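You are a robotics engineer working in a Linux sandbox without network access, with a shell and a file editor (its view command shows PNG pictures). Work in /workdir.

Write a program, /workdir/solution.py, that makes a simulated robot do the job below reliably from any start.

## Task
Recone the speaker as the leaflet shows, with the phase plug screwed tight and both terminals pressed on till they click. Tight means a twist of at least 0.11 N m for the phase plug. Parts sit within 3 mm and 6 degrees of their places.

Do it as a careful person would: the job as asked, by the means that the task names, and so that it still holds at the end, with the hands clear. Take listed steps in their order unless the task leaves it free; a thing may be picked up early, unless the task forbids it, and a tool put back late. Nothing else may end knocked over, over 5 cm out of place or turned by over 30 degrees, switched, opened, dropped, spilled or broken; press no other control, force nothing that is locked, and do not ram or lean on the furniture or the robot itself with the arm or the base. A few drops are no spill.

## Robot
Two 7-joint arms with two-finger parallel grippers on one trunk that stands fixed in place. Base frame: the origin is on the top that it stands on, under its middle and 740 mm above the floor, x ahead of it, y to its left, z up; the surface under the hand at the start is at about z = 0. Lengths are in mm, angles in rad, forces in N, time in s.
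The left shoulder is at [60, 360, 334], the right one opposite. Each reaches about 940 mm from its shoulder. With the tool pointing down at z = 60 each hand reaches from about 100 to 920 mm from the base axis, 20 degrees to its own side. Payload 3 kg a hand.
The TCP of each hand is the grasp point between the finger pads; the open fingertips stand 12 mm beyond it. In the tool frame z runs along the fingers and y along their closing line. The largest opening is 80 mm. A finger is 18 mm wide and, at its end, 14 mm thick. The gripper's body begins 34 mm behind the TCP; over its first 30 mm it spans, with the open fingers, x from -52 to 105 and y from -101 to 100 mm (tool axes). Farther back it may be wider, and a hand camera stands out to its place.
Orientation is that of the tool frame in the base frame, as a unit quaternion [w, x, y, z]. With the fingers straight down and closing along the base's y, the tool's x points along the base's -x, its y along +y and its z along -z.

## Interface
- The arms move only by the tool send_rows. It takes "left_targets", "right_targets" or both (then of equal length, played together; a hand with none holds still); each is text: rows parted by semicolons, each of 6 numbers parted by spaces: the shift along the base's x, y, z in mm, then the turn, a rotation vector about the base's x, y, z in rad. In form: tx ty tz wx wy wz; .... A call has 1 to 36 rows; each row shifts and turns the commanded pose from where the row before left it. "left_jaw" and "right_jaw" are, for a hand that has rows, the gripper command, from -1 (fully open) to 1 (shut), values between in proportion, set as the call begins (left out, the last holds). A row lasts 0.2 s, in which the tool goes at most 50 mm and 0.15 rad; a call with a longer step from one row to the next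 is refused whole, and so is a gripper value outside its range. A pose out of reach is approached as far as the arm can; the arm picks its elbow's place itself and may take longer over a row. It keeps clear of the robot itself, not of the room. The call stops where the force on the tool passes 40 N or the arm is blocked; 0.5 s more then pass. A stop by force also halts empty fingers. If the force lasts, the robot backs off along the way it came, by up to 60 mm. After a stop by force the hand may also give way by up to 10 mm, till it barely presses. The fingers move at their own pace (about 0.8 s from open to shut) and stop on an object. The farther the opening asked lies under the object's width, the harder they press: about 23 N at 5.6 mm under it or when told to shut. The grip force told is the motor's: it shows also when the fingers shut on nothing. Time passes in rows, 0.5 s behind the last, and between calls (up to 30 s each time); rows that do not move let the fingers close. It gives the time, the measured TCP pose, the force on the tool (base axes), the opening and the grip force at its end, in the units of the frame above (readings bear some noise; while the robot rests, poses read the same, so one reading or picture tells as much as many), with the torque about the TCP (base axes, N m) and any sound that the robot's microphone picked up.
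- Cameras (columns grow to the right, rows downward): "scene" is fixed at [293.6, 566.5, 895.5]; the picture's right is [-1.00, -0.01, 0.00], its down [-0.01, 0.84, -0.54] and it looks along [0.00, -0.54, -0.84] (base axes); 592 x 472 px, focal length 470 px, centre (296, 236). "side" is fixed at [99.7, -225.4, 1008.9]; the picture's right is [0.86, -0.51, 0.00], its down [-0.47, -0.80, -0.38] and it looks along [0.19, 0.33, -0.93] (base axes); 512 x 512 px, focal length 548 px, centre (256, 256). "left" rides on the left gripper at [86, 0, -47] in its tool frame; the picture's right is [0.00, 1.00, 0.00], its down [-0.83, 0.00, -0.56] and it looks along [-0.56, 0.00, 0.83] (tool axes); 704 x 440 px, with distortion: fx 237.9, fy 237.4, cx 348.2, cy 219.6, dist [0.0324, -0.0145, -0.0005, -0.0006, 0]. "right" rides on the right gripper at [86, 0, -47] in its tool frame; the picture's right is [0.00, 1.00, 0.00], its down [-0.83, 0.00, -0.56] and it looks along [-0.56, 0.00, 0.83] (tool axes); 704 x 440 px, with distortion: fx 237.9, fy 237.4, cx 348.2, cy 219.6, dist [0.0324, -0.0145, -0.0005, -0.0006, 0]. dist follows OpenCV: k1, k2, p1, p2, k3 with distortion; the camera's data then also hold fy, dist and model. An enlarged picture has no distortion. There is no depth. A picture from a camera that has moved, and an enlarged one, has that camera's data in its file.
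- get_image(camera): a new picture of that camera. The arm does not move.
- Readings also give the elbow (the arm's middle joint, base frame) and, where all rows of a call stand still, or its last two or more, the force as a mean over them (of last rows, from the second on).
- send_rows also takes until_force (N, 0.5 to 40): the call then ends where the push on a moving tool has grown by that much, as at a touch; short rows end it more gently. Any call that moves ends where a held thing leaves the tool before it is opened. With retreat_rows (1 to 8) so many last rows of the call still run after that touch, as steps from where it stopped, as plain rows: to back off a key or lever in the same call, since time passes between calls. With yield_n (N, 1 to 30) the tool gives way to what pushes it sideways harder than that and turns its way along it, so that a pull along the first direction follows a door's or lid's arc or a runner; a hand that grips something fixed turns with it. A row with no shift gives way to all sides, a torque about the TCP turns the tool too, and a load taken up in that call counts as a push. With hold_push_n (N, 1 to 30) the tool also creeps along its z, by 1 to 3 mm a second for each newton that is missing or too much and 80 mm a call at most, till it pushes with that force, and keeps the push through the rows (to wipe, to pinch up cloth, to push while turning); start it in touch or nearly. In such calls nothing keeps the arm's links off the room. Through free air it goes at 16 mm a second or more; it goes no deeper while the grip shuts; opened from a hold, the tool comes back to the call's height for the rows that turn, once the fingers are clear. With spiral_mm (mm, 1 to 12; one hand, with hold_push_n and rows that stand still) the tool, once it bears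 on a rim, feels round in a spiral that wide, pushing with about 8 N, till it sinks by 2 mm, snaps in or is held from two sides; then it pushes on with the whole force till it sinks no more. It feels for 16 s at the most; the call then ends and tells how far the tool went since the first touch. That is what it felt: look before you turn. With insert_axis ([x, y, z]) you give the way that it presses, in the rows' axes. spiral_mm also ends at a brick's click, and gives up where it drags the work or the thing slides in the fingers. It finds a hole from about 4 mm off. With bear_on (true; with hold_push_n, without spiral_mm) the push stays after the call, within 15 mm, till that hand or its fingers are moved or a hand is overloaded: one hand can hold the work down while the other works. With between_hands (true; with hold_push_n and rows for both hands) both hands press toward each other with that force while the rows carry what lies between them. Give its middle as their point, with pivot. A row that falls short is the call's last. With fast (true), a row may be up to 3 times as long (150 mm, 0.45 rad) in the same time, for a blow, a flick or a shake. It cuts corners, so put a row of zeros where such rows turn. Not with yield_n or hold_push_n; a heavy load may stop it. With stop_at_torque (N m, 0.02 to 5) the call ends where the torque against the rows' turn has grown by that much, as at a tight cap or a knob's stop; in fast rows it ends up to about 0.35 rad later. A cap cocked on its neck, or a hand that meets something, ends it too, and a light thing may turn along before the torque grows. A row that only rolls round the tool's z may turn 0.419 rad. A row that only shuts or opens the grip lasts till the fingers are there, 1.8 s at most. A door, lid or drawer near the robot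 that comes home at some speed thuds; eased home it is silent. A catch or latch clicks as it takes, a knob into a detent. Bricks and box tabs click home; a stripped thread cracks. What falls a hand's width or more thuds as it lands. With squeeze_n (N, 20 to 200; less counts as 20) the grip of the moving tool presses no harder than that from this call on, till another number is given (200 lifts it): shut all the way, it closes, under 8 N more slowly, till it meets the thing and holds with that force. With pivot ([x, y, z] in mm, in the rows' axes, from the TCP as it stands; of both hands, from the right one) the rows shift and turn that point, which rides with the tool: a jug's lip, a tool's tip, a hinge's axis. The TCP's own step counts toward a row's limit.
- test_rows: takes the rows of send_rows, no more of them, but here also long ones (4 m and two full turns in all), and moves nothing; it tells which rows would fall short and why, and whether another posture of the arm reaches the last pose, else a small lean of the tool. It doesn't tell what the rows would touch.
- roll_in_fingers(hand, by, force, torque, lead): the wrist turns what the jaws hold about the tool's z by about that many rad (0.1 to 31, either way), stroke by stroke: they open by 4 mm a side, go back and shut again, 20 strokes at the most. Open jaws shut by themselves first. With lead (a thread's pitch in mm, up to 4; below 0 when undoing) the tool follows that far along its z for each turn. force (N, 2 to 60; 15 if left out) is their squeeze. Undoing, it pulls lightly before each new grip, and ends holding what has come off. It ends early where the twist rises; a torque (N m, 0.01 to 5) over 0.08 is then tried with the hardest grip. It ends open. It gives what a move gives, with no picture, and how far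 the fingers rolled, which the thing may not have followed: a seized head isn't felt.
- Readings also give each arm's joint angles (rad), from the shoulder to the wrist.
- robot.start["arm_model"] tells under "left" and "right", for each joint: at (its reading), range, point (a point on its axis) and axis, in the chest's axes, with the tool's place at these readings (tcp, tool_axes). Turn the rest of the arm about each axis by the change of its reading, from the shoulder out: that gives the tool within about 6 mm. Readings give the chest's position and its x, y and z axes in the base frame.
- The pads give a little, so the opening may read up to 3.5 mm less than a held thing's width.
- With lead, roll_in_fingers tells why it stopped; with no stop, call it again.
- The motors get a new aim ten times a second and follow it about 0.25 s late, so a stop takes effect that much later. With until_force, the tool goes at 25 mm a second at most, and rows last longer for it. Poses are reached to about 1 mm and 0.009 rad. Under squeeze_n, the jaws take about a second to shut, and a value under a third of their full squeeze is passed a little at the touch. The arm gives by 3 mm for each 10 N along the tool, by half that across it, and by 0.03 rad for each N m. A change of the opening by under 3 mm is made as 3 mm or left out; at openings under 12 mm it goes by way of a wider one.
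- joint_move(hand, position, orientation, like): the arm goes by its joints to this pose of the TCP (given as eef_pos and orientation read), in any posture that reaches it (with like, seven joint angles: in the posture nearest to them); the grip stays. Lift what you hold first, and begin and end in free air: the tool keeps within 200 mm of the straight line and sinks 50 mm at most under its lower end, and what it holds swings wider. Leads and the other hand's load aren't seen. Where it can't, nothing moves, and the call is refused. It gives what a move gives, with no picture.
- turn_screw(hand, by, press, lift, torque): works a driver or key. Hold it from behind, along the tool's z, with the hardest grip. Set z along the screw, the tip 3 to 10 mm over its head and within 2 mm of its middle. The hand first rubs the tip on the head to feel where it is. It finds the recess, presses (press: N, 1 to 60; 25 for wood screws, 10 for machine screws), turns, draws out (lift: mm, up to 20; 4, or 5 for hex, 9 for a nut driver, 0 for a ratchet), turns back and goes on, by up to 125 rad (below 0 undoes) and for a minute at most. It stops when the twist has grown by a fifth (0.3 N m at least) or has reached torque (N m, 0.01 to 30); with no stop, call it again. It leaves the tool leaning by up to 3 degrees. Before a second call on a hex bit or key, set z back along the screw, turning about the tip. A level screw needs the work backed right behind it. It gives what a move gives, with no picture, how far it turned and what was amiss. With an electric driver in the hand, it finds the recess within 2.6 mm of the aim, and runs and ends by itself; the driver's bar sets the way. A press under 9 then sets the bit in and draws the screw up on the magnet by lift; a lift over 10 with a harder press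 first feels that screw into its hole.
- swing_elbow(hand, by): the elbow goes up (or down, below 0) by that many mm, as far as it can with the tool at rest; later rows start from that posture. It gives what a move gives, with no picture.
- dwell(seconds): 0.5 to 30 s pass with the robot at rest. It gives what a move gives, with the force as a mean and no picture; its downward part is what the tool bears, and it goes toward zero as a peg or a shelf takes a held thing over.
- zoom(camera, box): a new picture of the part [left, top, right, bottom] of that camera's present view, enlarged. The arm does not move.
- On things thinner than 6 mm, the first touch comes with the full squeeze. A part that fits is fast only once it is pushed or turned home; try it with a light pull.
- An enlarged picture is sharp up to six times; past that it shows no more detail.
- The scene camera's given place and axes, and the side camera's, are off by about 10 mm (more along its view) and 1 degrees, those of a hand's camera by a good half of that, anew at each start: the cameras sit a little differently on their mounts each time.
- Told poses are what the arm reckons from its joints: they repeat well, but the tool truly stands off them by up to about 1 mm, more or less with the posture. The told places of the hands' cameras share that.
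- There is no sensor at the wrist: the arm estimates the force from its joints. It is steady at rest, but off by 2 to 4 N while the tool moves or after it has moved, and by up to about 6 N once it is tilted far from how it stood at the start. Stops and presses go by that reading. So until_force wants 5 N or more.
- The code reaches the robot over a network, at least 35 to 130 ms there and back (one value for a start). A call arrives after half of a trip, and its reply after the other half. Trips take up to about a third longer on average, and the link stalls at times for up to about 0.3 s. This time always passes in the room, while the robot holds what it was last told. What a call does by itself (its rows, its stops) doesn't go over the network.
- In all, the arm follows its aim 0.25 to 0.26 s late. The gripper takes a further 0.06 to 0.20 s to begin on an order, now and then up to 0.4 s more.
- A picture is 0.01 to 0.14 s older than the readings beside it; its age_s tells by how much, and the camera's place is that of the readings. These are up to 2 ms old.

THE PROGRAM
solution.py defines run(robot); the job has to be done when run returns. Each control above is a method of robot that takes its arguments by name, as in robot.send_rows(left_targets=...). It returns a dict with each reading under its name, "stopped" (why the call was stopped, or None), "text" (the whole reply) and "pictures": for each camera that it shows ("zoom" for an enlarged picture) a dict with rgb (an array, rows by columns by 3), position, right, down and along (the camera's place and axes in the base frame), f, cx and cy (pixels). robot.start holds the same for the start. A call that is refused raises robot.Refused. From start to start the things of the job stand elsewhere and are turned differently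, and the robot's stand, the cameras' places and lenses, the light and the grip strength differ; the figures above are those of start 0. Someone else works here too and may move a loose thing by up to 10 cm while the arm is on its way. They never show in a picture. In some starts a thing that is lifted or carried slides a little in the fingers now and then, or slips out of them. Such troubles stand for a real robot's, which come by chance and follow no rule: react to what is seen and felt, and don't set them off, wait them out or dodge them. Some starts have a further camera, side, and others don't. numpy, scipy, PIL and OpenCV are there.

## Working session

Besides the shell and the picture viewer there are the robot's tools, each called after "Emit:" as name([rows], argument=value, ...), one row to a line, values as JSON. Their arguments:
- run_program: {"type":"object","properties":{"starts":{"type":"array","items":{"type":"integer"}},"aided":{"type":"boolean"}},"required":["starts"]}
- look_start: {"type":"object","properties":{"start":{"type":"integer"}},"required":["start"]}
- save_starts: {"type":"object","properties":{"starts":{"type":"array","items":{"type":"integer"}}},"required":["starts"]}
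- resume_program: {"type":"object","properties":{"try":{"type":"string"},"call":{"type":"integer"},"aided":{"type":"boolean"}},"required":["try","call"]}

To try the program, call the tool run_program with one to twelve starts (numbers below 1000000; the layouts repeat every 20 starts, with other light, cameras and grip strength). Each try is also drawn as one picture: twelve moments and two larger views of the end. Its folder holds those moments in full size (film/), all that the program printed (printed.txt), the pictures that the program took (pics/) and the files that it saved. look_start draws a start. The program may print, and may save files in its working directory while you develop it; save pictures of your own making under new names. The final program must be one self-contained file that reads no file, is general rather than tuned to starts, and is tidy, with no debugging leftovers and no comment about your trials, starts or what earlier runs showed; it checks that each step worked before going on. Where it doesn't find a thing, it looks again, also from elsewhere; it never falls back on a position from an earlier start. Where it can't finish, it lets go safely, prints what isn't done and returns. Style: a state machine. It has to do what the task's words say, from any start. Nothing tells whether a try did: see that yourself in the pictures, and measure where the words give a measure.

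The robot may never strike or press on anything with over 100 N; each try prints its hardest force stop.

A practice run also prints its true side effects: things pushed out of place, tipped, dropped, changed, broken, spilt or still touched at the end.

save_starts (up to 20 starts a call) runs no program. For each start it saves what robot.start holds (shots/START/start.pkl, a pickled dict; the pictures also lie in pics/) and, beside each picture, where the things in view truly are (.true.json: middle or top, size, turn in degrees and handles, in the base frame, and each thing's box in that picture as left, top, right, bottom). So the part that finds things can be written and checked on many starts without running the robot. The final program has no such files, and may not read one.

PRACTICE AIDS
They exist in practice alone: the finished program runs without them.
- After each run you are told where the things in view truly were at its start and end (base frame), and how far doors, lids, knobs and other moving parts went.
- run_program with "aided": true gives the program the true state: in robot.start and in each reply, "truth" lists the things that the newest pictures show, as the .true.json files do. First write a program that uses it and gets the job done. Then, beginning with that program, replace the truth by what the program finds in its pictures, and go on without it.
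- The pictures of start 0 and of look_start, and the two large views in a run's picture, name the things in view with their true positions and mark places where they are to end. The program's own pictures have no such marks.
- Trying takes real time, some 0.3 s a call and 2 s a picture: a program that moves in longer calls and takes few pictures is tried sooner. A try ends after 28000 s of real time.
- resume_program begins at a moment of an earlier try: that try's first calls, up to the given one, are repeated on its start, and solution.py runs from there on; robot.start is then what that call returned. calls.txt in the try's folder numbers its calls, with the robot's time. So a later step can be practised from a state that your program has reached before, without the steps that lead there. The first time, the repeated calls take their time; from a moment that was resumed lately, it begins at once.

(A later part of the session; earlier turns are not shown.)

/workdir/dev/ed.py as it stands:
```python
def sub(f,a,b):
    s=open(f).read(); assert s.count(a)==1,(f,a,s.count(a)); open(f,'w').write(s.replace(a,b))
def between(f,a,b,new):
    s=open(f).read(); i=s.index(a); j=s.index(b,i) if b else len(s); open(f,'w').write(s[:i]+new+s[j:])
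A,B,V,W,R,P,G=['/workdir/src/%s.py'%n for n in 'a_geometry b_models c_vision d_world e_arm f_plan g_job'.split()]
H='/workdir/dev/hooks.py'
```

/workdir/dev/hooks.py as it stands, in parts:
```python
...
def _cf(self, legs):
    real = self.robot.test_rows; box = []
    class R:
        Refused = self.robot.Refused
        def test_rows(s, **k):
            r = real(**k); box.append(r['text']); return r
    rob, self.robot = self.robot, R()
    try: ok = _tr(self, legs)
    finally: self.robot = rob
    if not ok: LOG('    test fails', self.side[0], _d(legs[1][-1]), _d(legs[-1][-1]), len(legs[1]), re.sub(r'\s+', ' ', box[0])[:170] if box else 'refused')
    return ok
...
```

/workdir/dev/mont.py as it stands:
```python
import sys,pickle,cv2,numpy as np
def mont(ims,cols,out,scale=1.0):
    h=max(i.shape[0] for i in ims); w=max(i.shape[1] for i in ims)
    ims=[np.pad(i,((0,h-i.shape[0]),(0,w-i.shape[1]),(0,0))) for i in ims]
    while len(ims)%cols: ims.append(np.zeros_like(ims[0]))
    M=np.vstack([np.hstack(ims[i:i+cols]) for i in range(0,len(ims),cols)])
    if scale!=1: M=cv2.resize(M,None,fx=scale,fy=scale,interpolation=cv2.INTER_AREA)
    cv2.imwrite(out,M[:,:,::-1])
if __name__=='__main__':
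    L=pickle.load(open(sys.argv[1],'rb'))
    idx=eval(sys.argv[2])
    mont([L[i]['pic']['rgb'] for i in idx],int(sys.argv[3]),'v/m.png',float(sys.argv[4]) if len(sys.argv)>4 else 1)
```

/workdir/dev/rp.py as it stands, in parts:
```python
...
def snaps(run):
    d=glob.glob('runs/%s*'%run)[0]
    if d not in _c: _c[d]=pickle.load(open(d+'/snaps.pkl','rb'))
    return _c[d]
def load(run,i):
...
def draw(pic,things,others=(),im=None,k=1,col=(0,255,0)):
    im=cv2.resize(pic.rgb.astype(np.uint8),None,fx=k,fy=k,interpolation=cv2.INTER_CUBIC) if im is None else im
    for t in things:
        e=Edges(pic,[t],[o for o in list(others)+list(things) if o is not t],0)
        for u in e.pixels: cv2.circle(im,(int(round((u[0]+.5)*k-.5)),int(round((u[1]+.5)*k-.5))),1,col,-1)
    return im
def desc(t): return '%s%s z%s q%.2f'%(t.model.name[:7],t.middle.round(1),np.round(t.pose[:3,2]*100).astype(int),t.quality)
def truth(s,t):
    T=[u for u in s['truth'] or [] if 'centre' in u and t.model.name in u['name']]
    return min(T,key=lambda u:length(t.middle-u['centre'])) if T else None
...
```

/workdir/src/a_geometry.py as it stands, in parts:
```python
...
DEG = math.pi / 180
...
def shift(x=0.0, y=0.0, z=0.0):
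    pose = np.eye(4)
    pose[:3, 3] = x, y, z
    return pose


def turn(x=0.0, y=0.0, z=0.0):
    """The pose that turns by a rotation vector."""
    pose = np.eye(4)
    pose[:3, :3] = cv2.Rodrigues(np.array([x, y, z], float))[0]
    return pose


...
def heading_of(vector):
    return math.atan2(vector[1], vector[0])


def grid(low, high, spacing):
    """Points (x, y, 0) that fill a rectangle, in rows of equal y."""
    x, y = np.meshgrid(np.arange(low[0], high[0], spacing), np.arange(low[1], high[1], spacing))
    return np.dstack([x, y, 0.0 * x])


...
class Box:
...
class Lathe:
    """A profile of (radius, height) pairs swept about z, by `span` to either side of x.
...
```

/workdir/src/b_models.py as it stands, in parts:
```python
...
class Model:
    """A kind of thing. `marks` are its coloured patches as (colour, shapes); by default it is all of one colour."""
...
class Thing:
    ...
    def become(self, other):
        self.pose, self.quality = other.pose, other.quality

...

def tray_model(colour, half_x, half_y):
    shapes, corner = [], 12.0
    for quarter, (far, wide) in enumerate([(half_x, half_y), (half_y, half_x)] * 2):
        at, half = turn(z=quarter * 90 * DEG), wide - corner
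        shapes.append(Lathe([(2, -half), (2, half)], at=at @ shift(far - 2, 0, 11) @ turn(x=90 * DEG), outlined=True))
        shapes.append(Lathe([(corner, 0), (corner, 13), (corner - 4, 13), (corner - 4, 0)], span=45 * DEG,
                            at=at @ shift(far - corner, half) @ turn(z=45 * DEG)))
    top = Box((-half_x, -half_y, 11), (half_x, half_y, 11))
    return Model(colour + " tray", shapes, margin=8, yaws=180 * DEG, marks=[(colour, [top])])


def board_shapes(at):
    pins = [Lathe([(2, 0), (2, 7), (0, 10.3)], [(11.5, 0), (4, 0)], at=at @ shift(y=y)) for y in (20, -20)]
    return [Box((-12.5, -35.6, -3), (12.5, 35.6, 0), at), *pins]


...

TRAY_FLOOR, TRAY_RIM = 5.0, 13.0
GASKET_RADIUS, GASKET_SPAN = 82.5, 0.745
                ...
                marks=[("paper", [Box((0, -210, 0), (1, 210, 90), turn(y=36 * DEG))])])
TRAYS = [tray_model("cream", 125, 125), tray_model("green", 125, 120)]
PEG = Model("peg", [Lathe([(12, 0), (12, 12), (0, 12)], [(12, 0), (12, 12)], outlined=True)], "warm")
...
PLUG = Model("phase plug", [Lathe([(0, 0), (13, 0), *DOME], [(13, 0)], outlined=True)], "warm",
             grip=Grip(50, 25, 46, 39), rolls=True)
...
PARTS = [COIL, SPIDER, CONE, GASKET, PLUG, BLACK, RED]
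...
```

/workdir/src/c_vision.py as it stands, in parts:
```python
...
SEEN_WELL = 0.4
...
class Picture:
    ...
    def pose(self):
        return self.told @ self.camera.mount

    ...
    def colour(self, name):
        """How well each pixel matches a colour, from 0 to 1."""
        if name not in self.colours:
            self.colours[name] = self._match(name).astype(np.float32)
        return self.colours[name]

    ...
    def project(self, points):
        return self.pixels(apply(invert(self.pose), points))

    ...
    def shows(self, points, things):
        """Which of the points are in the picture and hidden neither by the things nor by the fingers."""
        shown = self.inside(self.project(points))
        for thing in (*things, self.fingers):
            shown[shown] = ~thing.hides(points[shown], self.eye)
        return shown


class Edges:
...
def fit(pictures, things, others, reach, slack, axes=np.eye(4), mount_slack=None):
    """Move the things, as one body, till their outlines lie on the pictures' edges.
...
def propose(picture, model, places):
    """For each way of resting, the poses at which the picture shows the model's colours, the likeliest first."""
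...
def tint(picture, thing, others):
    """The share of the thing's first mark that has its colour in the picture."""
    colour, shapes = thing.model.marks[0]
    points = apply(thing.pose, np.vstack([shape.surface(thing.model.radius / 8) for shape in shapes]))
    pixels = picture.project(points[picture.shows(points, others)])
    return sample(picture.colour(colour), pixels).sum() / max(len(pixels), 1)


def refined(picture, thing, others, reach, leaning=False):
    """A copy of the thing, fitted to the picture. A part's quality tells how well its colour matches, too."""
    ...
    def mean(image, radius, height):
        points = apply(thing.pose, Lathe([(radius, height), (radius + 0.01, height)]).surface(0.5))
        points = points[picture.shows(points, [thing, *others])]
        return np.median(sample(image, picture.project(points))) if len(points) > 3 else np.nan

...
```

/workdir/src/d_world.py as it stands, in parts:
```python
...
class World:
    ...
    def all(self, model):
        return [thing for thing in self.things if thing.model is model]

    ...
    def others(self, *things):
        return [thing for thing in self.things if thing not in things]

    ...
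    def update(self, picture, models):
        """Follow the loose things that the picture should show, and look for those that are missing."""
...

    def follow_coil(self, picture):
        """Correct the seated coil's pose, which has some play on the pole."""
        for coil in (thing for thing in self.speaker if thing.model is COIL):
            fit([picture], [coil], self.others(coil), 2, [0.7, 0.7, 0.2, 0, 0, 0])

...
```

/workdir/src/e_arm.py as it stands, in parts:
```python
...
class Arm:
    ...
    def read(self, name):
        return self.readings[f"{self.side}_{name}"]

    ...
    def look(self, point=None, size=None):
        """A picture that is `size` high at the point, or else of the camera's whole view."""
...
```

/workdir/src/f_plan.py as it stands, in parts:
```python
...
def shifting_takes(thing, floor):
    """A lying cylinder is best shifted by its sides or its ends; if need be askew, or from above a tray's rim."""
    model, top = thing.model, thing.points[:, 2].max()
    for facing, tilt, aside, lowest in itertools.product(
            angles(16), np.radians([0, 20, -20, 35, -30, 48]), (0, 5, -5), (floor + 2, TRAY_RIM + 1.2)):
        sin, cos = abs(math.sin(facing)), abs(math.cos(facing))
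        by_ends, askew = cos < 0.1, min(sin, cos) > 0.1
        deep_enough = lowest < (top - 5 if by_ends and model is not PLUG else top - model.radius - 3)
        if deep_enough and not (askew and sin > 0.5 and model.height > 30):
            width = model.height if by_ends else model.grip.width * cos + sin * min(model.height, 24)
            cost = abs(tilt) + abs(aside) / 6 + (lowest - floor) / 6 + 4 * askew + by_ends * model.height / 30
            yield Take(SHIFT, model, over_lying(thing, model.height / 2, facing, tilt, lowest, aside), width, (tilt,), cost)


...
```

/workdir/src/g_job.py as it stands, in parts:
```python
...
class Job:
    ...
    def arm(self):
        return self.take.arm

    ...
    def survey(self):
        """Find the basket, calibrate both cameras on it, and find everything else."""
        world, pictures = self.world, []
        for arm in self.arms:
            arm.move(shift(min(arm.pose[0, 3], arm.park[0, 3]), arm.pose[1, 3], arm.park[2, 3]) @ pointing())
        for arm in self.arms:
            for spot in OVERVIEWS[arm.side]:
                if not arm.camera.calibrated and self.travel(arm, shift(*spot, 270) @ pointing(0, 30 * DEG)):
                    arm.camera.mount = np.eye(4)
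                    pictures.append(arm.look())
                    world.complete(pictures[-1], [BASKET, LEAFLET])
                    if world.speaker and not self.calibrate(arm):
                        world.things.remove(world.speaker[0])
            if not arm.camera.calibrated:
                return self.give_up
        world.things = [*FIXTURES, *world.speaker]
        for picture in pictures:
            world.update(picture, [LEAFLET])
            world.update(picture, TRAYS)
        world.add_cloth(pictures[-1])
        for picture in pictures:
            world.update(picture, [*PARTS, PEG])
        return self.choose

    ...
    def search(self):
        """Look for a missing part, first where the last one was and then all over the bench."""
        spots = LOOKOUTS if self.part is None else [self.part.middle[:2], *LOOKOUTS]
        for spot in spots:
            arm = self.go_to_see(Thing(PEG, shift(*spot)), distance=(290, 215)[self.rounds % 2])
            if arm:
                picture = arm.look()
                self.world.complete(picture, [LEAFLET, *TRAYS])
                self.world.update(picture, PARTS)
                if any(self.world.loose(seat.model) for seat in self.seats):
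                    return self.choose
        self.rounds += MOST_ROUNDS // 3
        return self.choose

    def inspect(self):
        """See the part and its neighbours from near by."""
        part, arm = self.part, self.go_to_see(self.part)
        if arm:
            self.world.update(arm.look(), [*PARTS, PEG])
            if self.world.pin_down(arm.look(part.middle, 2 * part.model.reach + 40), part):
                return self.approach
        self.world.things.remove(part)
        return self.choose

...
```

```bash
cd /workdir && sed -i 's/_d(legs\[-1\]\[-1\])/_d(legs[2][-1])/' dev/hooks.py; grep -A8 "^PICK.*black terminal S" runs/024_start2/dev.log | grep "hold\|PICK" | cut -c1-150; echo; grep -B12 -A3 -m1 "no travel" runs/024_start9/dev.log | cut -c1-150; grep -A32 -m1 "no travel" runs/024_start9/dev.log | tail -23 | grep -v "no travel" | cut -c1-150; echo;  grep -B3 -A8 -m1 "no travel" runs/024_start15/dev.log | cut -c1-250; echo; grep -B4 -A2 "pin False" runs/024_start9/dev.log; grep -A3 "^INSPECT t=763" runs/024_start9/dev.log
```

```text
PICK t=652 cpu=57 black terminal S left w15 o30
  hold True op 15.4 [-7.4 -0.2 11.6] lean 2.9 black t[ 351.6 -150.5   67.7] z[  2  -4 100] q0.74 err[ 0.6 -1.5 -0.3] tilt0
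PICK t=678 cpu=59 black terminal S left w15 o30
  hold True op 14.8 [-7.4 -0.1 13.8] lean 3.0 black t[ 349.3 -146.8   66.2] z[  3  -4 100] q0.80 err[ 1.3 -1.8 -0.8] tilt0
PICK t=705 cpu=61 black terminal S left w15 o30
  hold True op 14.8 [-8.6 -0.2 12. ] lean 2.7 black t[ 346.5 -142.5   67.1] z[  2  -4 100] q0.81 err[ 0.5 -1.5 -0.9] tilt0
PICK t=733 cpu=63 black terminal S left w15 o30
  hold True op 14.7 [-8.1  0.1 13. ] lean 2.8 black t[ 344.4 -136.6   67. ] z[  3  -4 100] q0.80 err[ 0.4 -1.6 -1. ] tilt0
PICK t=761 cpu=65 black terminal S left w15 o30
  hold True op 14.7 [-7.5 -0.1 12.3] lean 2.0 black t[ 339.3 -132.1   67.3] z[  1  -3 100] q0.76 err[ 1.3 -2.1 -0.7] tilt0
PICK t=789 cpu=67 black terminal S left w15 o30
  hold True op 14.8 [-7.2 -0.2 13.3] lean 0.7 black t[ 336.4 -126.7   66.9] z[ -1   0 100] q0.75 err[ 1.3 -0.7 -1.1] tilt0

    pic 47 l (240.3 -240.4 122.3 h-80 t2)
    pic 48 l (240.3 -240.4 122.3 h-80 t2)
  pin True gasket[ 242.7 -258.5   11. ] z[  0   0 100] q0.79 err[ 0.5  0.2 -0. ] tilt0
APPROACH t=268 cpu=35 gasket 
PICK t=274 cpu=35 gasket X left w10 o19
    pic 49 l (262.0 -290.9 71.4 h-47 t-20)
  sees True gasket[ 242.4 -258.2   11.1] z[  0   0 100] q0.86 err[0.3 0.4 0.1] tilt0
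    pic 50 l (262.9 -293.1 30.8 h-47 t-20)
  sees True gasket[ 242.4 -258.5   11.3] z[  0   0 100] q0.81 err[0.2 0.1 0.3] tilt0
    pic 51 l (262.5 -292.6 82.3 h-47 t-20)
  hold True op 9.3 [43.4  8.5  2.5] lean 1.7 gasket[ 241.5 -257.6   65. ] z[  0  -3 100] q0.67 err[1.3 0.3 0.1] tilt2
SET_DOWN t=282 cpu=35 gasket 
    no travel l (371.5 260.1 59.9 h-90 t-20)
    pic 52 l (262.5 -292.6 82.3 h-47 t-20)
  hold True op 9.3 [43.1  8.1  2.5] lean 2.2 gasket[ 241.4 -258.1   65.2] z[ -1  -4 100] q0.72 err[ 1.1  0.9 -0.6] tilt2
    no travel l (352.7 269.7 59.9 h-120 t-20)
    pic 55 l (262.5 -292.6 82.3 h-47 t-20)
  hold True op 9.3 [43.   7.8  2.3] lean 2.4 gasket[ 241.2 -258.3   65.4] z[ -1  -4 100] q0.73 err[ 0.9  0.7 -0.4] tilt2
    pic 56 l (262.5 -292.6 82.3 h-47 t-20)
  hold True op 9.3 [42.9  7.8  2.3] lean 2.4 gasket[ 241.2 -258.4   65.4] z[ -1  -4 100] q0.74 err[ 0.9  0.7 -0.4] tilt2
    pic 57 l (262.5 -292.6 82.3 h-47 t-20)
  hold True op 9.3 [42.9  7.7  2.2] lean 2.4 gasket[ 241.2 -258.4   65.4] z[ -1  -4 100] q0.74 err[ 0.9  0.7 -0.4] tilt2
    pic 58 l (262.5 -292.6 82.3 h-47 t-20)
  hold True op 9.3 [42.9  7.7  2.2] lean 2.4 gasket[ 241.1 -258.4   65.4] z[ -1  -4 100] q0.74 err[ 0.9  0.7 -0.4] tilt2
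    pic 59 l (262.5 -292.6 82.3 h-47 t-20)
  hold True op 9.3 [42.9  7.7  2.2] lean 2.4 gasket[ 241.1 -258.4   65.5] z[ -1  -4 100] q0.74 err[ 0.8  0.7 -0.4] tilt2
    pic 60 l (262.5 -292.6 82.3 h-47 t-20)
  hold True op 9.3 [43.   7.7  2.2] lean 2.3 gasket[ 241.1 -258.4   65.5] z[  0  -4 100] q0.72 err[ 0.8  0.7 -0.4] tilt2
    pic 61 l (262.5 -292.6 82.3 h-47 t-20)
  hold True op 9.3 [43.   7.7  2.2] lean 2.4 gasket[ 241.1 -258.4   65.5] z[  0  -4 100] q0.73 err[ 0.8  0.7 -0.4] tilt2
    ! send_rows (262.8 -293.2 32.3 h-47 t-20) F [0.1, 0.9, 1.9] op 9.0 stopped in row 19 (left hand): touch ["stopped in row 19 (left hand): the force
RELEASE t=293 cpu=40 gasket 
INSPECT t=297 cpu=40 gasket 

    pic 104 l (190.4 -4.2 97.7 h-5 t-0)
  board True [306.6  14.9   0.2] yaw -0.01
INSPECT t=732 cpu=58 black terminal 
    no travel l (27.7 -127.0 118.1 h-40 t2)
    ! send_rows (60.4 -113.5 131.6 h-17 t2) F [2.7, -0.6, 0.9] op 80.1 None ["left hand out of reach, approached as far as the arm can: row 13 (row 13: the arm would meet the robot's body; short by 14.0 mm and 0.017 rad)"]
    no travel l (24.7 -132.1 118.1 h-20 t2)
    no travel l (56.5 -143.5 118.1 h160 t2)
    no travel l (53.6 -148.6 118.1 h140 t2)
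    pic 105 l (33.7 -135.4 156.5 h-20 t14)
    pic 106 l (33.7 -135.4 156.5 h-20 t14)
  pin True black t[  40.9 -137.7    7.5] z[ 78 -63   0] q0.64 err[-0.1  0.3 -0.5] tilt90
APPROACH t=746 cpu=59 black terminal 

  sits True [ 1.1 -0.2 -0.1] gasket[276.3  64.4  88. ] z[  0   0 100] q0.76 err[ 0.5 -0.7  0. ] tilt0
INSPECT t=424 cpu=54 phase plug 
    pic 86 r (261.1 302.6 127.8 h100 t2)
    pic 87 r (261.1 302.6 127.8 h100 t2)
  pin False phase p[258.8 320.2  18. ] z[   4 -100    0] q0.78 err[ -0.2  23.2 -18. ] tilt0
SEARCH t=439 cpu=56 phase plug 
    pic 88 r (282.8 326.0 211.2 h20 t29)
INSPECT t=763 cpu=74 black terminal 
    pic 118 l (239.8 -83.0 123.4 h-60 t2)
    pic 119 l (239.8 -83.0 123.4 h-60 t2)
  pin True black t[246.8 -97.4  12.5] z[-57  82   0] q0.72 err[-0.2 -0.4 -0.6] tilt90
```

```bash
cd /workdir && grep -A14 -m1 "^PICK t=678" runs/024_start2/dev.log | cut -c1-140; grep -n "phase p" runs/024_start9/dev.log | head -3;  cat > dev/t21.py <<'E'
exec(open('dev/rp.py').read().split("if __name__")[0])
ims=[]
for run,i in (('024_start9',86),('024_start9',87),('024_start9',119)):
    pic,w,part,s=load(run,i); ims.append(draw(pic,w.things[3:]))
S=snaps('024_start2'); k=[i for i,s in enumerate(S) if s['state']=='pick' and 678<s['t']<690]
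for i in k:
    pic,w,part,s=load('024_start2',i); ims.append(np.clip(pic.rgb*1.8,0,255).astype(np.uint8))
mont(ims,3,'v/m.png',0.7)
E
python3 dev/t21.py
```

```text
PICK t=678 cpu=59 black terminal S left w15 o30
    pic 102 l (345.9 -140.0 71.7 h-65 t0)
  sees True black t[ 348.1 -143.2   17.3] z[  0   0 100] q0.75 err[-1.   1.8  2.3] tilt0
    pic 103 l (346.5 -141.1 32.3 h-65 t0)
  sees True black t[ 347.8 -142.8   17.3] z[  0   0 100] q0.57 err[-1.2  2.2  2.3] tilt0
    pic 104 l (346.4 -140.0 80.0 h-66 t-0)
  hold True op 14.8 [-7.4 -0.1 13.8] lean 3.0 black t[ 349.3 -146.8   66.2] z[  3  -4 100] q0.80 err[ 1.3 -1.8 -0.8] tilt0
CARRY t=685 cpu=60 black terminal 
SET_DOWN t=685 cpu=60 black terminal 
    pic 105 l (343.0 -134.7 59.1 h-65 t-3)
  hold True op 14.7 [-7.4  0.2 13.8] lean 0.5 black t[ 346.6 -141.9   45.6] z[ -1  -1 100] q0.74 err[ 1.5 -1.9 -1.4] tilt3
    ! send_rows (343.4 -134.6 27.8 h-65 t-3) F [0.7, -0.5, -0.4] op 14.7 stopped in row 11 (left hand): touch ["stopped in row 11 (left hand
RELEASE t=692 cpu=60 black terminal 
INSPECT t=696 cpu=60 black terminal 
    pic 106 l (337.9 -126.3 126.0 h-60 t2)
24:    phase p[258.8 320.2  18. ] z[   4 -100    0] q0.78 err[ -0.2  23.2 -18. ] tilt0
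286:INSPECT t=424 cpu=54 phase plug 
289:  pin False phase p[258.8 320.2  18. ] z[   4 -100    0] q0.78 err[ -0.2  23.2 -18. ] tilt0
```

View /workdir/v/m.png

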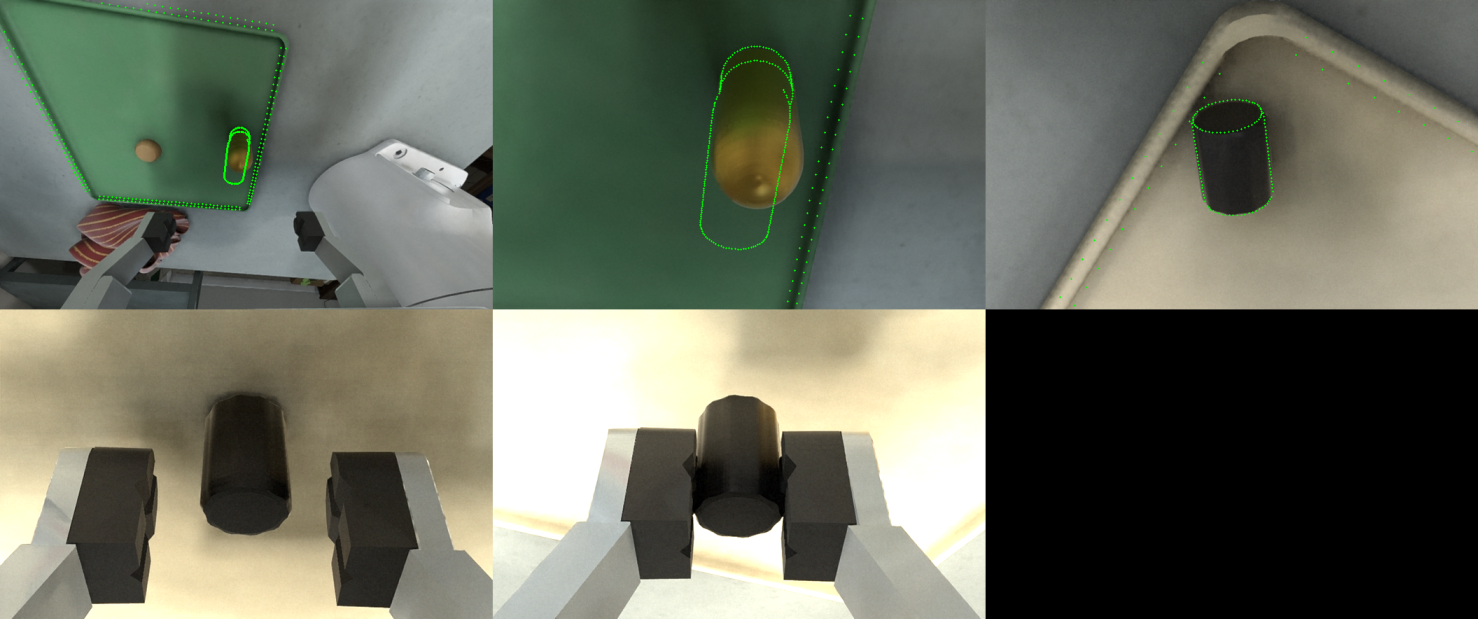

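```bash
cd /workdir && python3 - <<'E'
import json,glob
seen=set()
for f in sorted(glob.glob('shots/*/pics/*.true.json')):
    for t in json.load(open(f))['things']:
        k=(t['name'],tuple(t.get('size',())))
        if k not in seen and ('tray' in k[0] or 'term' in k[0] or 'plug' in k[0]): seen.add(k); print(k,t['centre'],t.get('yaw'))
E
cat > dev/t22.py <<'E'
exec(open('dev/rp.py').read().split("if __name__")[0])
pic,w,part,s=load('024_start9',87)
oth=w.others(part)
places=grid(part.middle-40,part.middle+40,3); places[...,2]=5
for poses in propose(pic,PLUG,places):
    for p in itertools.islice(poses,4):
        t=Thing(PLUG,p); r=refined(pic,t,oth,4.5); print(desc(t),desc(r),tint(pic,r,oth))
t=Thing(PLUG,shift(259,297,5)); r=refined(pic,t,oth,3); print('true',desc(r))
ims=[draw(pic,[r]),(np.dstack([pic.colour('warm')]*3)*255).astype(np.uint8)]
for run,i,k in (('024_start9',86,1),('024_start9',118,0)):
    pic,w,part,s=load(run,i); t=w.all(TRAYS[k])[0]; r=refined(pic,t,w.others(t),5); print(desc(t),desc(r),truth(s,t)['centre']); ims.append(draw(pic,[r]))
mont(ims,2,'v/m.png',0.9)
E
python3 dev/t22.py
```

```text
('phase plug', (26.0, 26.0, 63.0)) [228.0, 295.0, 18.0] -82.0
('red terminal', (16.0, 15.0, 20.0)) [102.0, -102.0, 8.0] -92.0
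('black terminal', (16.0, 15.0, 20.0)) [277.0, -111.0, 13.0] 54.0
('cream parts tray', (250.0, 250.0, 13.0)) [353.0, -202.0, 7.0] -100.0
('green parts tray', (240.0, 250.0, 17.0)) [333.0, 302.0, 9.0] -88.0
phase p[260.3 285.7  36.5] z[  0   0 100] q0.00 phase p[258.8 297.8  36.3] z[  0   0 100] q0.66 0.72128963
phase p[254.3 315.7  36.5] z[  0   0 100] q0.00 phase p[258.6 298.4  36.5] z[  0   0 100] q0.70 0.6975277
phase p[260.3 297.7  36.5] z[  0   0 100] q0.00 phase p[258.7 297.9  36.3] z[  0   0 100] q0.80 0.7171719
phase p[257.4 310.2  18. ] z[ 14 -99   0] q0.00 phase p[257.3 311.4  18. ] z[ 12 -99   0] q0.32 0.7283956
phase p[258.3 310.2  18. ] z[-28  96   0] q0.00 phase p[258.4 309.   18. ] z[-21  98   0] q0.17 0.722608
phase p[255.3 322.1  18. ] z[-14  99   0] q0.00 phase p[255.6 325.2  18. ] z[-12  99   0] q0.16 0.51116157
phase p[257.4 298.2  18. ] z[ 14 -99   0] q0.00 phase p[259. 301.  18.] z[ 20 -98   0] q0.19 0.5387993
true phase p[258.7 297.9  36.3] z[  0   0 100] q0.80Traceback (most recent call last):
  File "/workdir/dev/t22.py", line 11, in <module>
    pic,w,part,s=load(run,i); t=w.all(TRAYS[k])[0]; r=refined(pic,t,w.others(t),5); print(desc(t),desc(r),truth(s,t)['centre']); ims.append(draw(pic,[r]))
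                                                                                                          ~~~~~~~~~~^^^^^^^^^^
TypeError: 'NoneType' object is not subscriptable
```

View /workdir/v/m.png

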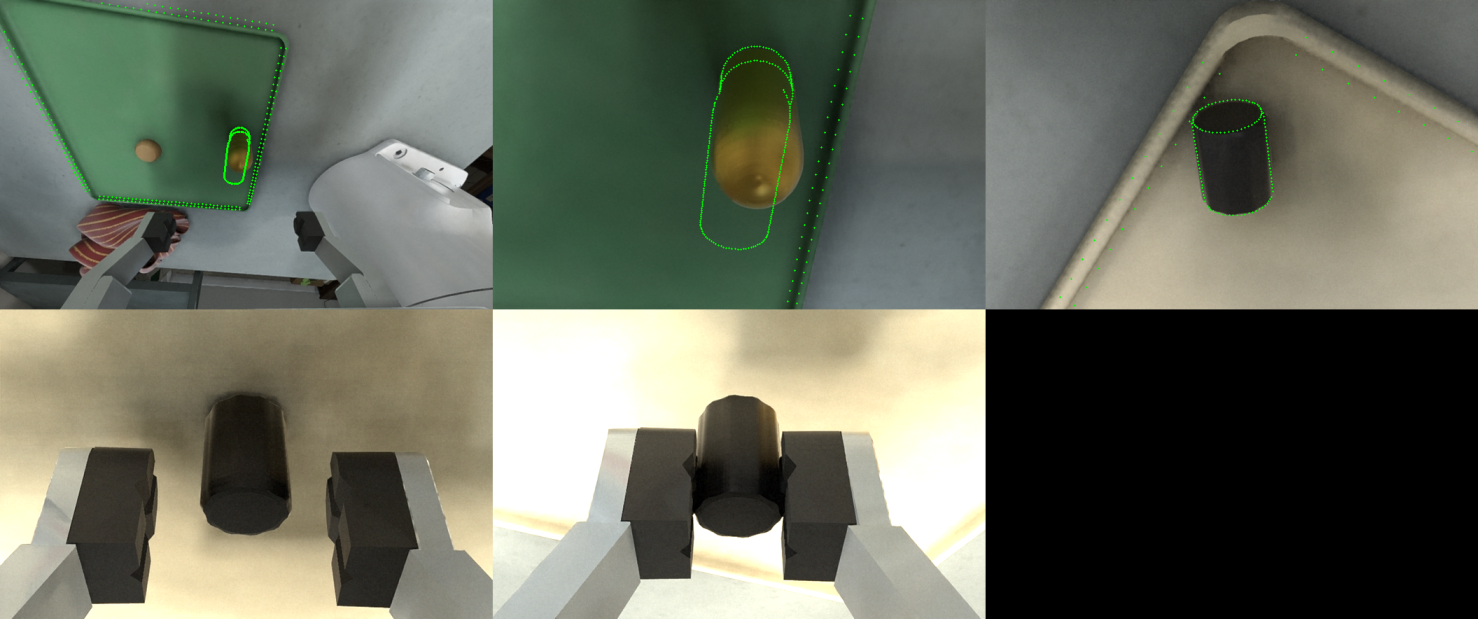

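```bash
cd /workdir && python3 - <<'E'
exec(open('dev/ed.py').read())
between(B,'def tray_model','def board_shapes','''def tray_model(colour, half_x, half_y, rim):
    shapes, corner = [], 12.0
    for quarter, (far, wide) in enumerate([(half_x, half_y), (half_y, half_x)] * 2):
        at, half = turn(z=quarter * 90 * DEG), wide - corner
        shapes.append(Lathe([(2, -half), (2, half)], at=at @ shift(far - 2, 0, rim - 2) @ turn(x=90 * DEG), outlined=True))
        shapes.append(Lathe([(corner, 0), (corner, rim), (corner - 4, rim), (corner - 4, 0)], span=45 * DEG,
                            at=at @ shift(far - corner, half) @ turn(z=45 * DEG)))
    top = Box((-half_x, -half_y, rim - 2), (half_x, half_y, rim - 2))
    return Model(colour + " tray", shapes, margin=8, yaws=180 * DEG, marks=[(colour, [top])])


''')
sub(B,'TRAY_FLOOR, TRAY_RIM = 5.0, 13.0','TRAY_FLOOR, TRAY_RIMS = 5.0, (13.0, 17.0)')
sub(B,'tray_model("cream", 125, 125), tray_model("green", 125, 120)','tray_model("cream", 125, 125, TRAY_RIMS[0]), tray_model("green", 125, 120, TRAY_RIMS[1])')
sub(P,'(floor + 2, TRAY_RIM + 1.2)','(floor + 2, *np.add(TRAY_RIMS, 1.5))')
E
cat > dev/t22.py <<'E'
exec(open('dev/rp.py').read().split("if __name__")[0])
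ims=[]
print([(n,p[:3,3].round()) for n,p,*_ in snaps('024_start9')[87]['things'] if n in('cloth','peg','phase plug')])
for run,i,k in (('024_start9',86,1),('024_start9',118,0),('024_start9',14,1),('024_start9',47,0)):
    pic,w,part,s=load(run,i); t=w.all(TRAYS[k])[0]; r=refined(pic,t,w.others(t),8); print(desc(t),desc(r),heading_of(r.pose[:3,0])/DEG,pic.shows(t.points,w.others(t)).mean()); ims.append(draw(pic,[r],col=(255,0,0)))
mont(ims,2,'v/m.png',1)
E
python3 dev/t22.py; sed -n 16,32p runs/024_start9/dev.log | cut -c1-120
```

```text
[('cloth', array([424., 542.,   0.])), ('phase plug', array([258., 352.,  18.])), ('peg', array([259., 296.,   5.]))]
green t[353.2 310.4   8.6] z[  0   0 100] q0.53 green t[349.6 314.6   8.1] z[  0   0 100] q0.32 2.8954268147735123 0.8275862068965517
cream t[ 355.1 -192.4    7.1] z[  0   0 100] q0.62 cream t[ 353.6 -191.     7.5] z[  0   0 100] q0.74 -0.5793106048015829 0.8649122807017544
green t[353.2 310.4   8.6] z[  0   0 100] q0.53 green t[350.3 313.5   8.7] z[  0   0 100] q0.55 3.1090538225172724 0.7672413793103449
cream t[ 355.1 -192.4    7.1] z[  0   0 100] q0.62 cream t[ 354.4 -192.     7.3] z[  0   0 100] q0.67 -0.40880786639125805 0.5807017543859649
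    pic 13 l (352.9 48.6 191.0 h-100 t24)
  calibrated left True [ -0.2   6.7 -13.   -6.3  -3.6   2.7] basket[357.2  64.8  42.7] z[  0   0 100] q0.63 err[ 1.  -0.
    basket[357.2  64.8  42.7] z[  0   0 100] q0.63 err[ 1.  -0.2 -0.3] tilt0
    leaflet[512.   40.6 131.9] z[  0   0 100] q0.47 err[ 9.   9.4 -2. ] tilt0
    cream t[ 355.1 -192.4    7.1] z[  0   0 100] q0.62 
    green t[353.2 310.4   6.6] z[  0   0 100] q0.53 
    cloth[424. 542.  35.] z[  0   0 100] q0.00 
    spider[ 416.  -130.1   10.6] z[  0   0 100] q0.78 err[ 1.  -0.1 -0.4] tilt0
    phase p[258.8 320.2  18. ] z[   4 -100    0] q0.78 err[ -0.2  23.2 -18. ] tilt0
    cone[371.  333.   19.4] z[  0   0 100] q0.72 err[-0.   0.  -0.6] tilt0
    red ter[ 115.3 -113.     7.5] z[98 20  0] q0.58 err[ 0.3 -1.  -0.5] tilt90
    voice c[270.  237.4  21.7] z[ -1 100   0] q0.63 err[ 1.   9.4 -8.4] tilt0
    black t[247.3 -97.7  12.5] z[ 62 -79   0] q0.56 err[ 0.3 -0.7 -0.5] tilt90
    gasket[ 399.1 -245.8   11. ] z[  0   0 100] q0.57 err[ 0.9 -0.7 -0. ] tilt0
    gasket[ 243.  -259.2   11. ] z[  0   0 100] q0.57 err[ 0.9 -0.6 -0. ] tilt0
    gasket[ 345.  -245.5   11. ] z[  0   0 100] q0.58 err[ 0.8 -0.4 -0. ] tilt0
    gasket[ 453.1 -245.8   11. ] z[  0   0 100] q0.54 err[ 0.9  0.3 -0. ] tilt0
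```

View /workdir/v/m.png

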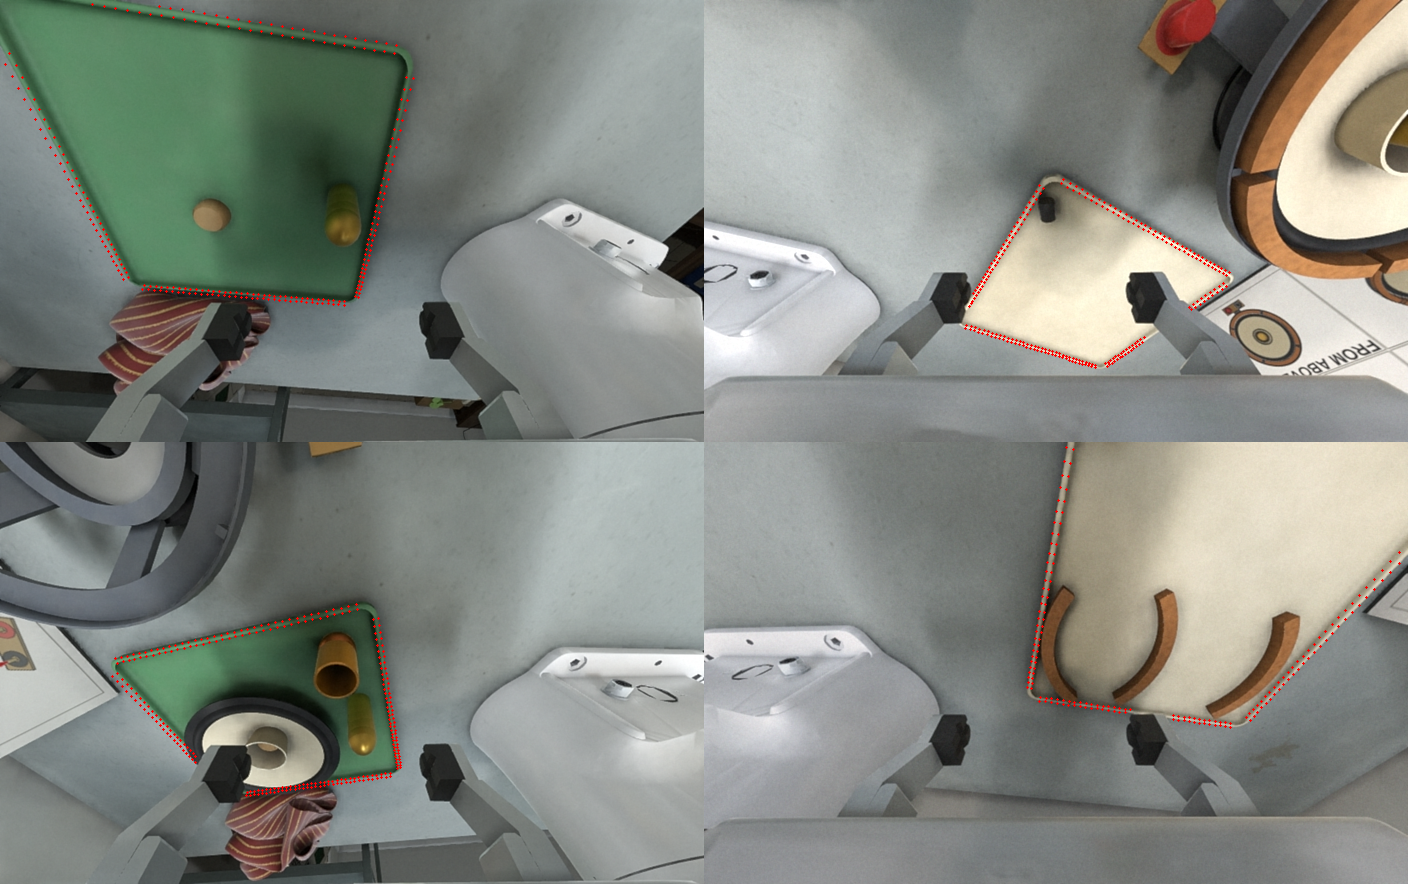

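```bash
cd /workdir && python3 - <<'E'
exec(open('dev/ed.py').read())
s=open(B).read()
s=s.replace('def tray_model(colour, half_x, half_y, rim)','def tray_model(colour, half_x, half_y)').replace('rim - 2','TRAY_RIM - 2').replace('(corner, rim), (corner - 4, rim)','(corner, TRAY_RIM), (corner - 4, TRAY_RIM)').replace('TRAY_FLOOR, TRAY_RIMS = 5.0, (13.0, 17.0)','TRAY_FLOOR, TRAY_RIM = 5.0, 13.0').replace(', TRAY_RIMS[0]','').replace(', TRAY_RIMS[1]','')
open(B,'w').write(s)
sub(P,'(floor + 2, *np.add(TRAY_RIMS, 1.5))','(floor + 2, TRAY_RIM + 1.5)')
s=open(G).read(); s=s.replace('world.update(picture, [*PARTS, PEG])','world.update(picture, PARTS)').replace('self.world.update(arm.look(), [*PARTS, PEG])','''picture = arm.look()
            self.world.follow_trays(picture)
            self.world.update(picture, PARTS)'''); open(G,'w').write(s)
sub(W,'    def follow_coil','''    def follow_trays(self, picture):
        for tray in (thing for model in TRAYS for thing in self.all(model)):
            trial = refined(picture, tray, self.others(tray), 6)
            if trial.quality > SEEN_WELL and picture.shows(tray.points, self.others(tray)).mean() > 0.5:
                tray.become(trial)

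    def follow_coil''')
E
cat > dev/t23.py <<'E'
exec(open('dev/rp.py').read().split("if __name__")[0])
from scipy.optimize import minimize
name=sys.argv[1]
cases=[]
for run in ('022_start6','024_start0','024_start2','024_start9','024_start15'):
    S=snaps(run); n=0
    for i,s in enumerate(S):
        if s['state']=='pick' and s['opening']>(21 if name=='terminal' else 35) and n<6 and i%2:
            pic,w,part,s=load(run,i)
            if name in part.model.name:
                T=truth(s,part)
                if not T: continue
                up=T['tilt']<5
                if not up and abs(T['tilt']-90)>2: continue
                fl=5 if T['centre'][2]>((12 if up else 10) if name=='terminal' else 0) else 0
                cases.append((pic,part,w.others(part),up,fl)); n+=1
print(len(cases),sum(c[3] for c in cases))
def model(x):
    if name=='terminal':
        R,r0,r1,c0,c1,Hh=x
        return Model('t',[Lathe([(0,0),(r0,0),(R,max(c0,.02)),(R,Hh-max(c1,.02)),(r1,Hh),(0,Hh)],[(r0,0),(r1,Hh)],outlined=True)],'dark',roughness=.25)
    R,r0,h0,Hh,p=x
    return Model('p',[Lathe([(0,0),(R,0),*[(R*math.cos(a)**p if a<1.57 else 0,h0+(Hh-h0)*math.sin(a)) for a in np.linspace(0,90*DEG,13)]],[(r0,0)],outlined=True)],'warm')
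def score(x,verbose=False):
    M=model(x); q=[]
    for pic,part,oth,up,fl in cases:
        t=Thing(M,part.pose.copy()); t.pose[2,3]=fl+(0 if up else M.radius)
        q.append(fit([pic],[t],oth,3,[5,5,.3,0,0,.1]))
    return np.mean(q)
x=np.array([7.5,7.2,7.2,.02,.02,20] if name=='terminal' else [13,13,47,63,1.]); best=score(x); print(x,best)
for st in (.4,.2):
  for k in list(range(len(x)))*2:
    for d in (st,-st):
        y=x.copy(); y[k]+=d*([1]*6 if name=='terminal' else [.5,1,4,1,.3])[k]; sc=score(y)
        if sc>best+.002: x,best=y,sc; break
  print(x,best,flush=True)
E
export OMP_NUM_THREADS=1 OPENBLAS_NUM_THREADS=1; (python3 dev/t23.py terminal > /tmp/a &  python3 dev/t23.py plug > /tmp/b; wait); cat /tmp/a /tmp/b
```

```text
24 10
[ 7.5   7.2   7.2   0.02  0.02 20.  ] 0.676353160302479
[ 7.9   7.2   7.2   0.02  0.42 19.6 ] 0.7807875642026297
[ 7.9   7.2   7.2   0.02  0.62 19.4 ] 0.7933383726850677
10 5
[13. 13. 47. 63.  1.] 0.755354618508995
[13.  13.  45.4 63.   1. ] 0.7737574706457511
[13.  13.  45.4 63.   1. ] 0.7737574706457511
```

```bash
cd /workdir && cat > dev/t24.py <<'E'
import sys; sys.argv=['','terminal']
exec(open('dev/t23.py').read().split("x=np.array")[0])
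def mk(R,c0,c1,rings): return Model('t',[Lathe([(0,0),(R-c0,0),(R,c0),(R,20-c1),(R-c1,20),(0,20)],rings,outlined=True)],'dark',roughness=.25)
for a in [(7.8,.8,.8,[(7,0),(7,20)]),(7.8,.8,.8,[(7.7,.8),(7.7,19.2)]),(7.8,.8,.8,[(7,0),(7.7,19.2)]),(7.8,.8,.8,[(7.7,.8),(7,20)]),(7.8,.5,.5,[(7.3,0),(7.3,20)]),(7.8,.4,.4,[(7.4,.3),(7.4,19.7)]),(7.8,1.2,1.2,[(7.3,.5),(7.3,19.5)]),(7.8,1.2,1.2,[(6.6,0),(6.6,20)])]:
    model=lambda x:mk(*a); print(a,round(score(0),3))
ims=[]
for pic,part,oth,up,fl in cases[::2]:
    u=pic.project(part.middle).astype(int); ims.append(cv2.resize(np.clip(cv2.getRectSubPix(pic.rgb,(230,230),(int(u[0]),int(u[1])))/255,0,1)**.6*255,(345,345)).astype(np.uint8))
mont(ims,4,'v/m.png',1)
E
python3 dev/t24.py
```

```text
24 10
(7.8, 0.8, 0.8, [(7, 0), (7, 20)]) 0.728
(7.8, 0.8, 0.8, [(7.7, 0.8), (7.7, 19.2)]) 0.63
(7.8, 0.8, 0.8, [(7, 0), (7.7, 19.2)]) 0.701
(7.8, 0.8, 0.8, [(7.7, 0.8), (7, 20)]) 0.715
(7.8, 0.5, 0.5, [(7.3, 0), (7.3, 20)]) 0.7
(7.8, 0.4, 0.4, [(7.4, 0.3), (7.4, 19.7)]) 0.734
(7.8, 1.2, 1.2, [(7.3, 0.5), (7.3, 19.5)]) 0.749
(7.8, 1.2, 1.2, [(6.6, 0), (6.6, 20)]) 0.712
```

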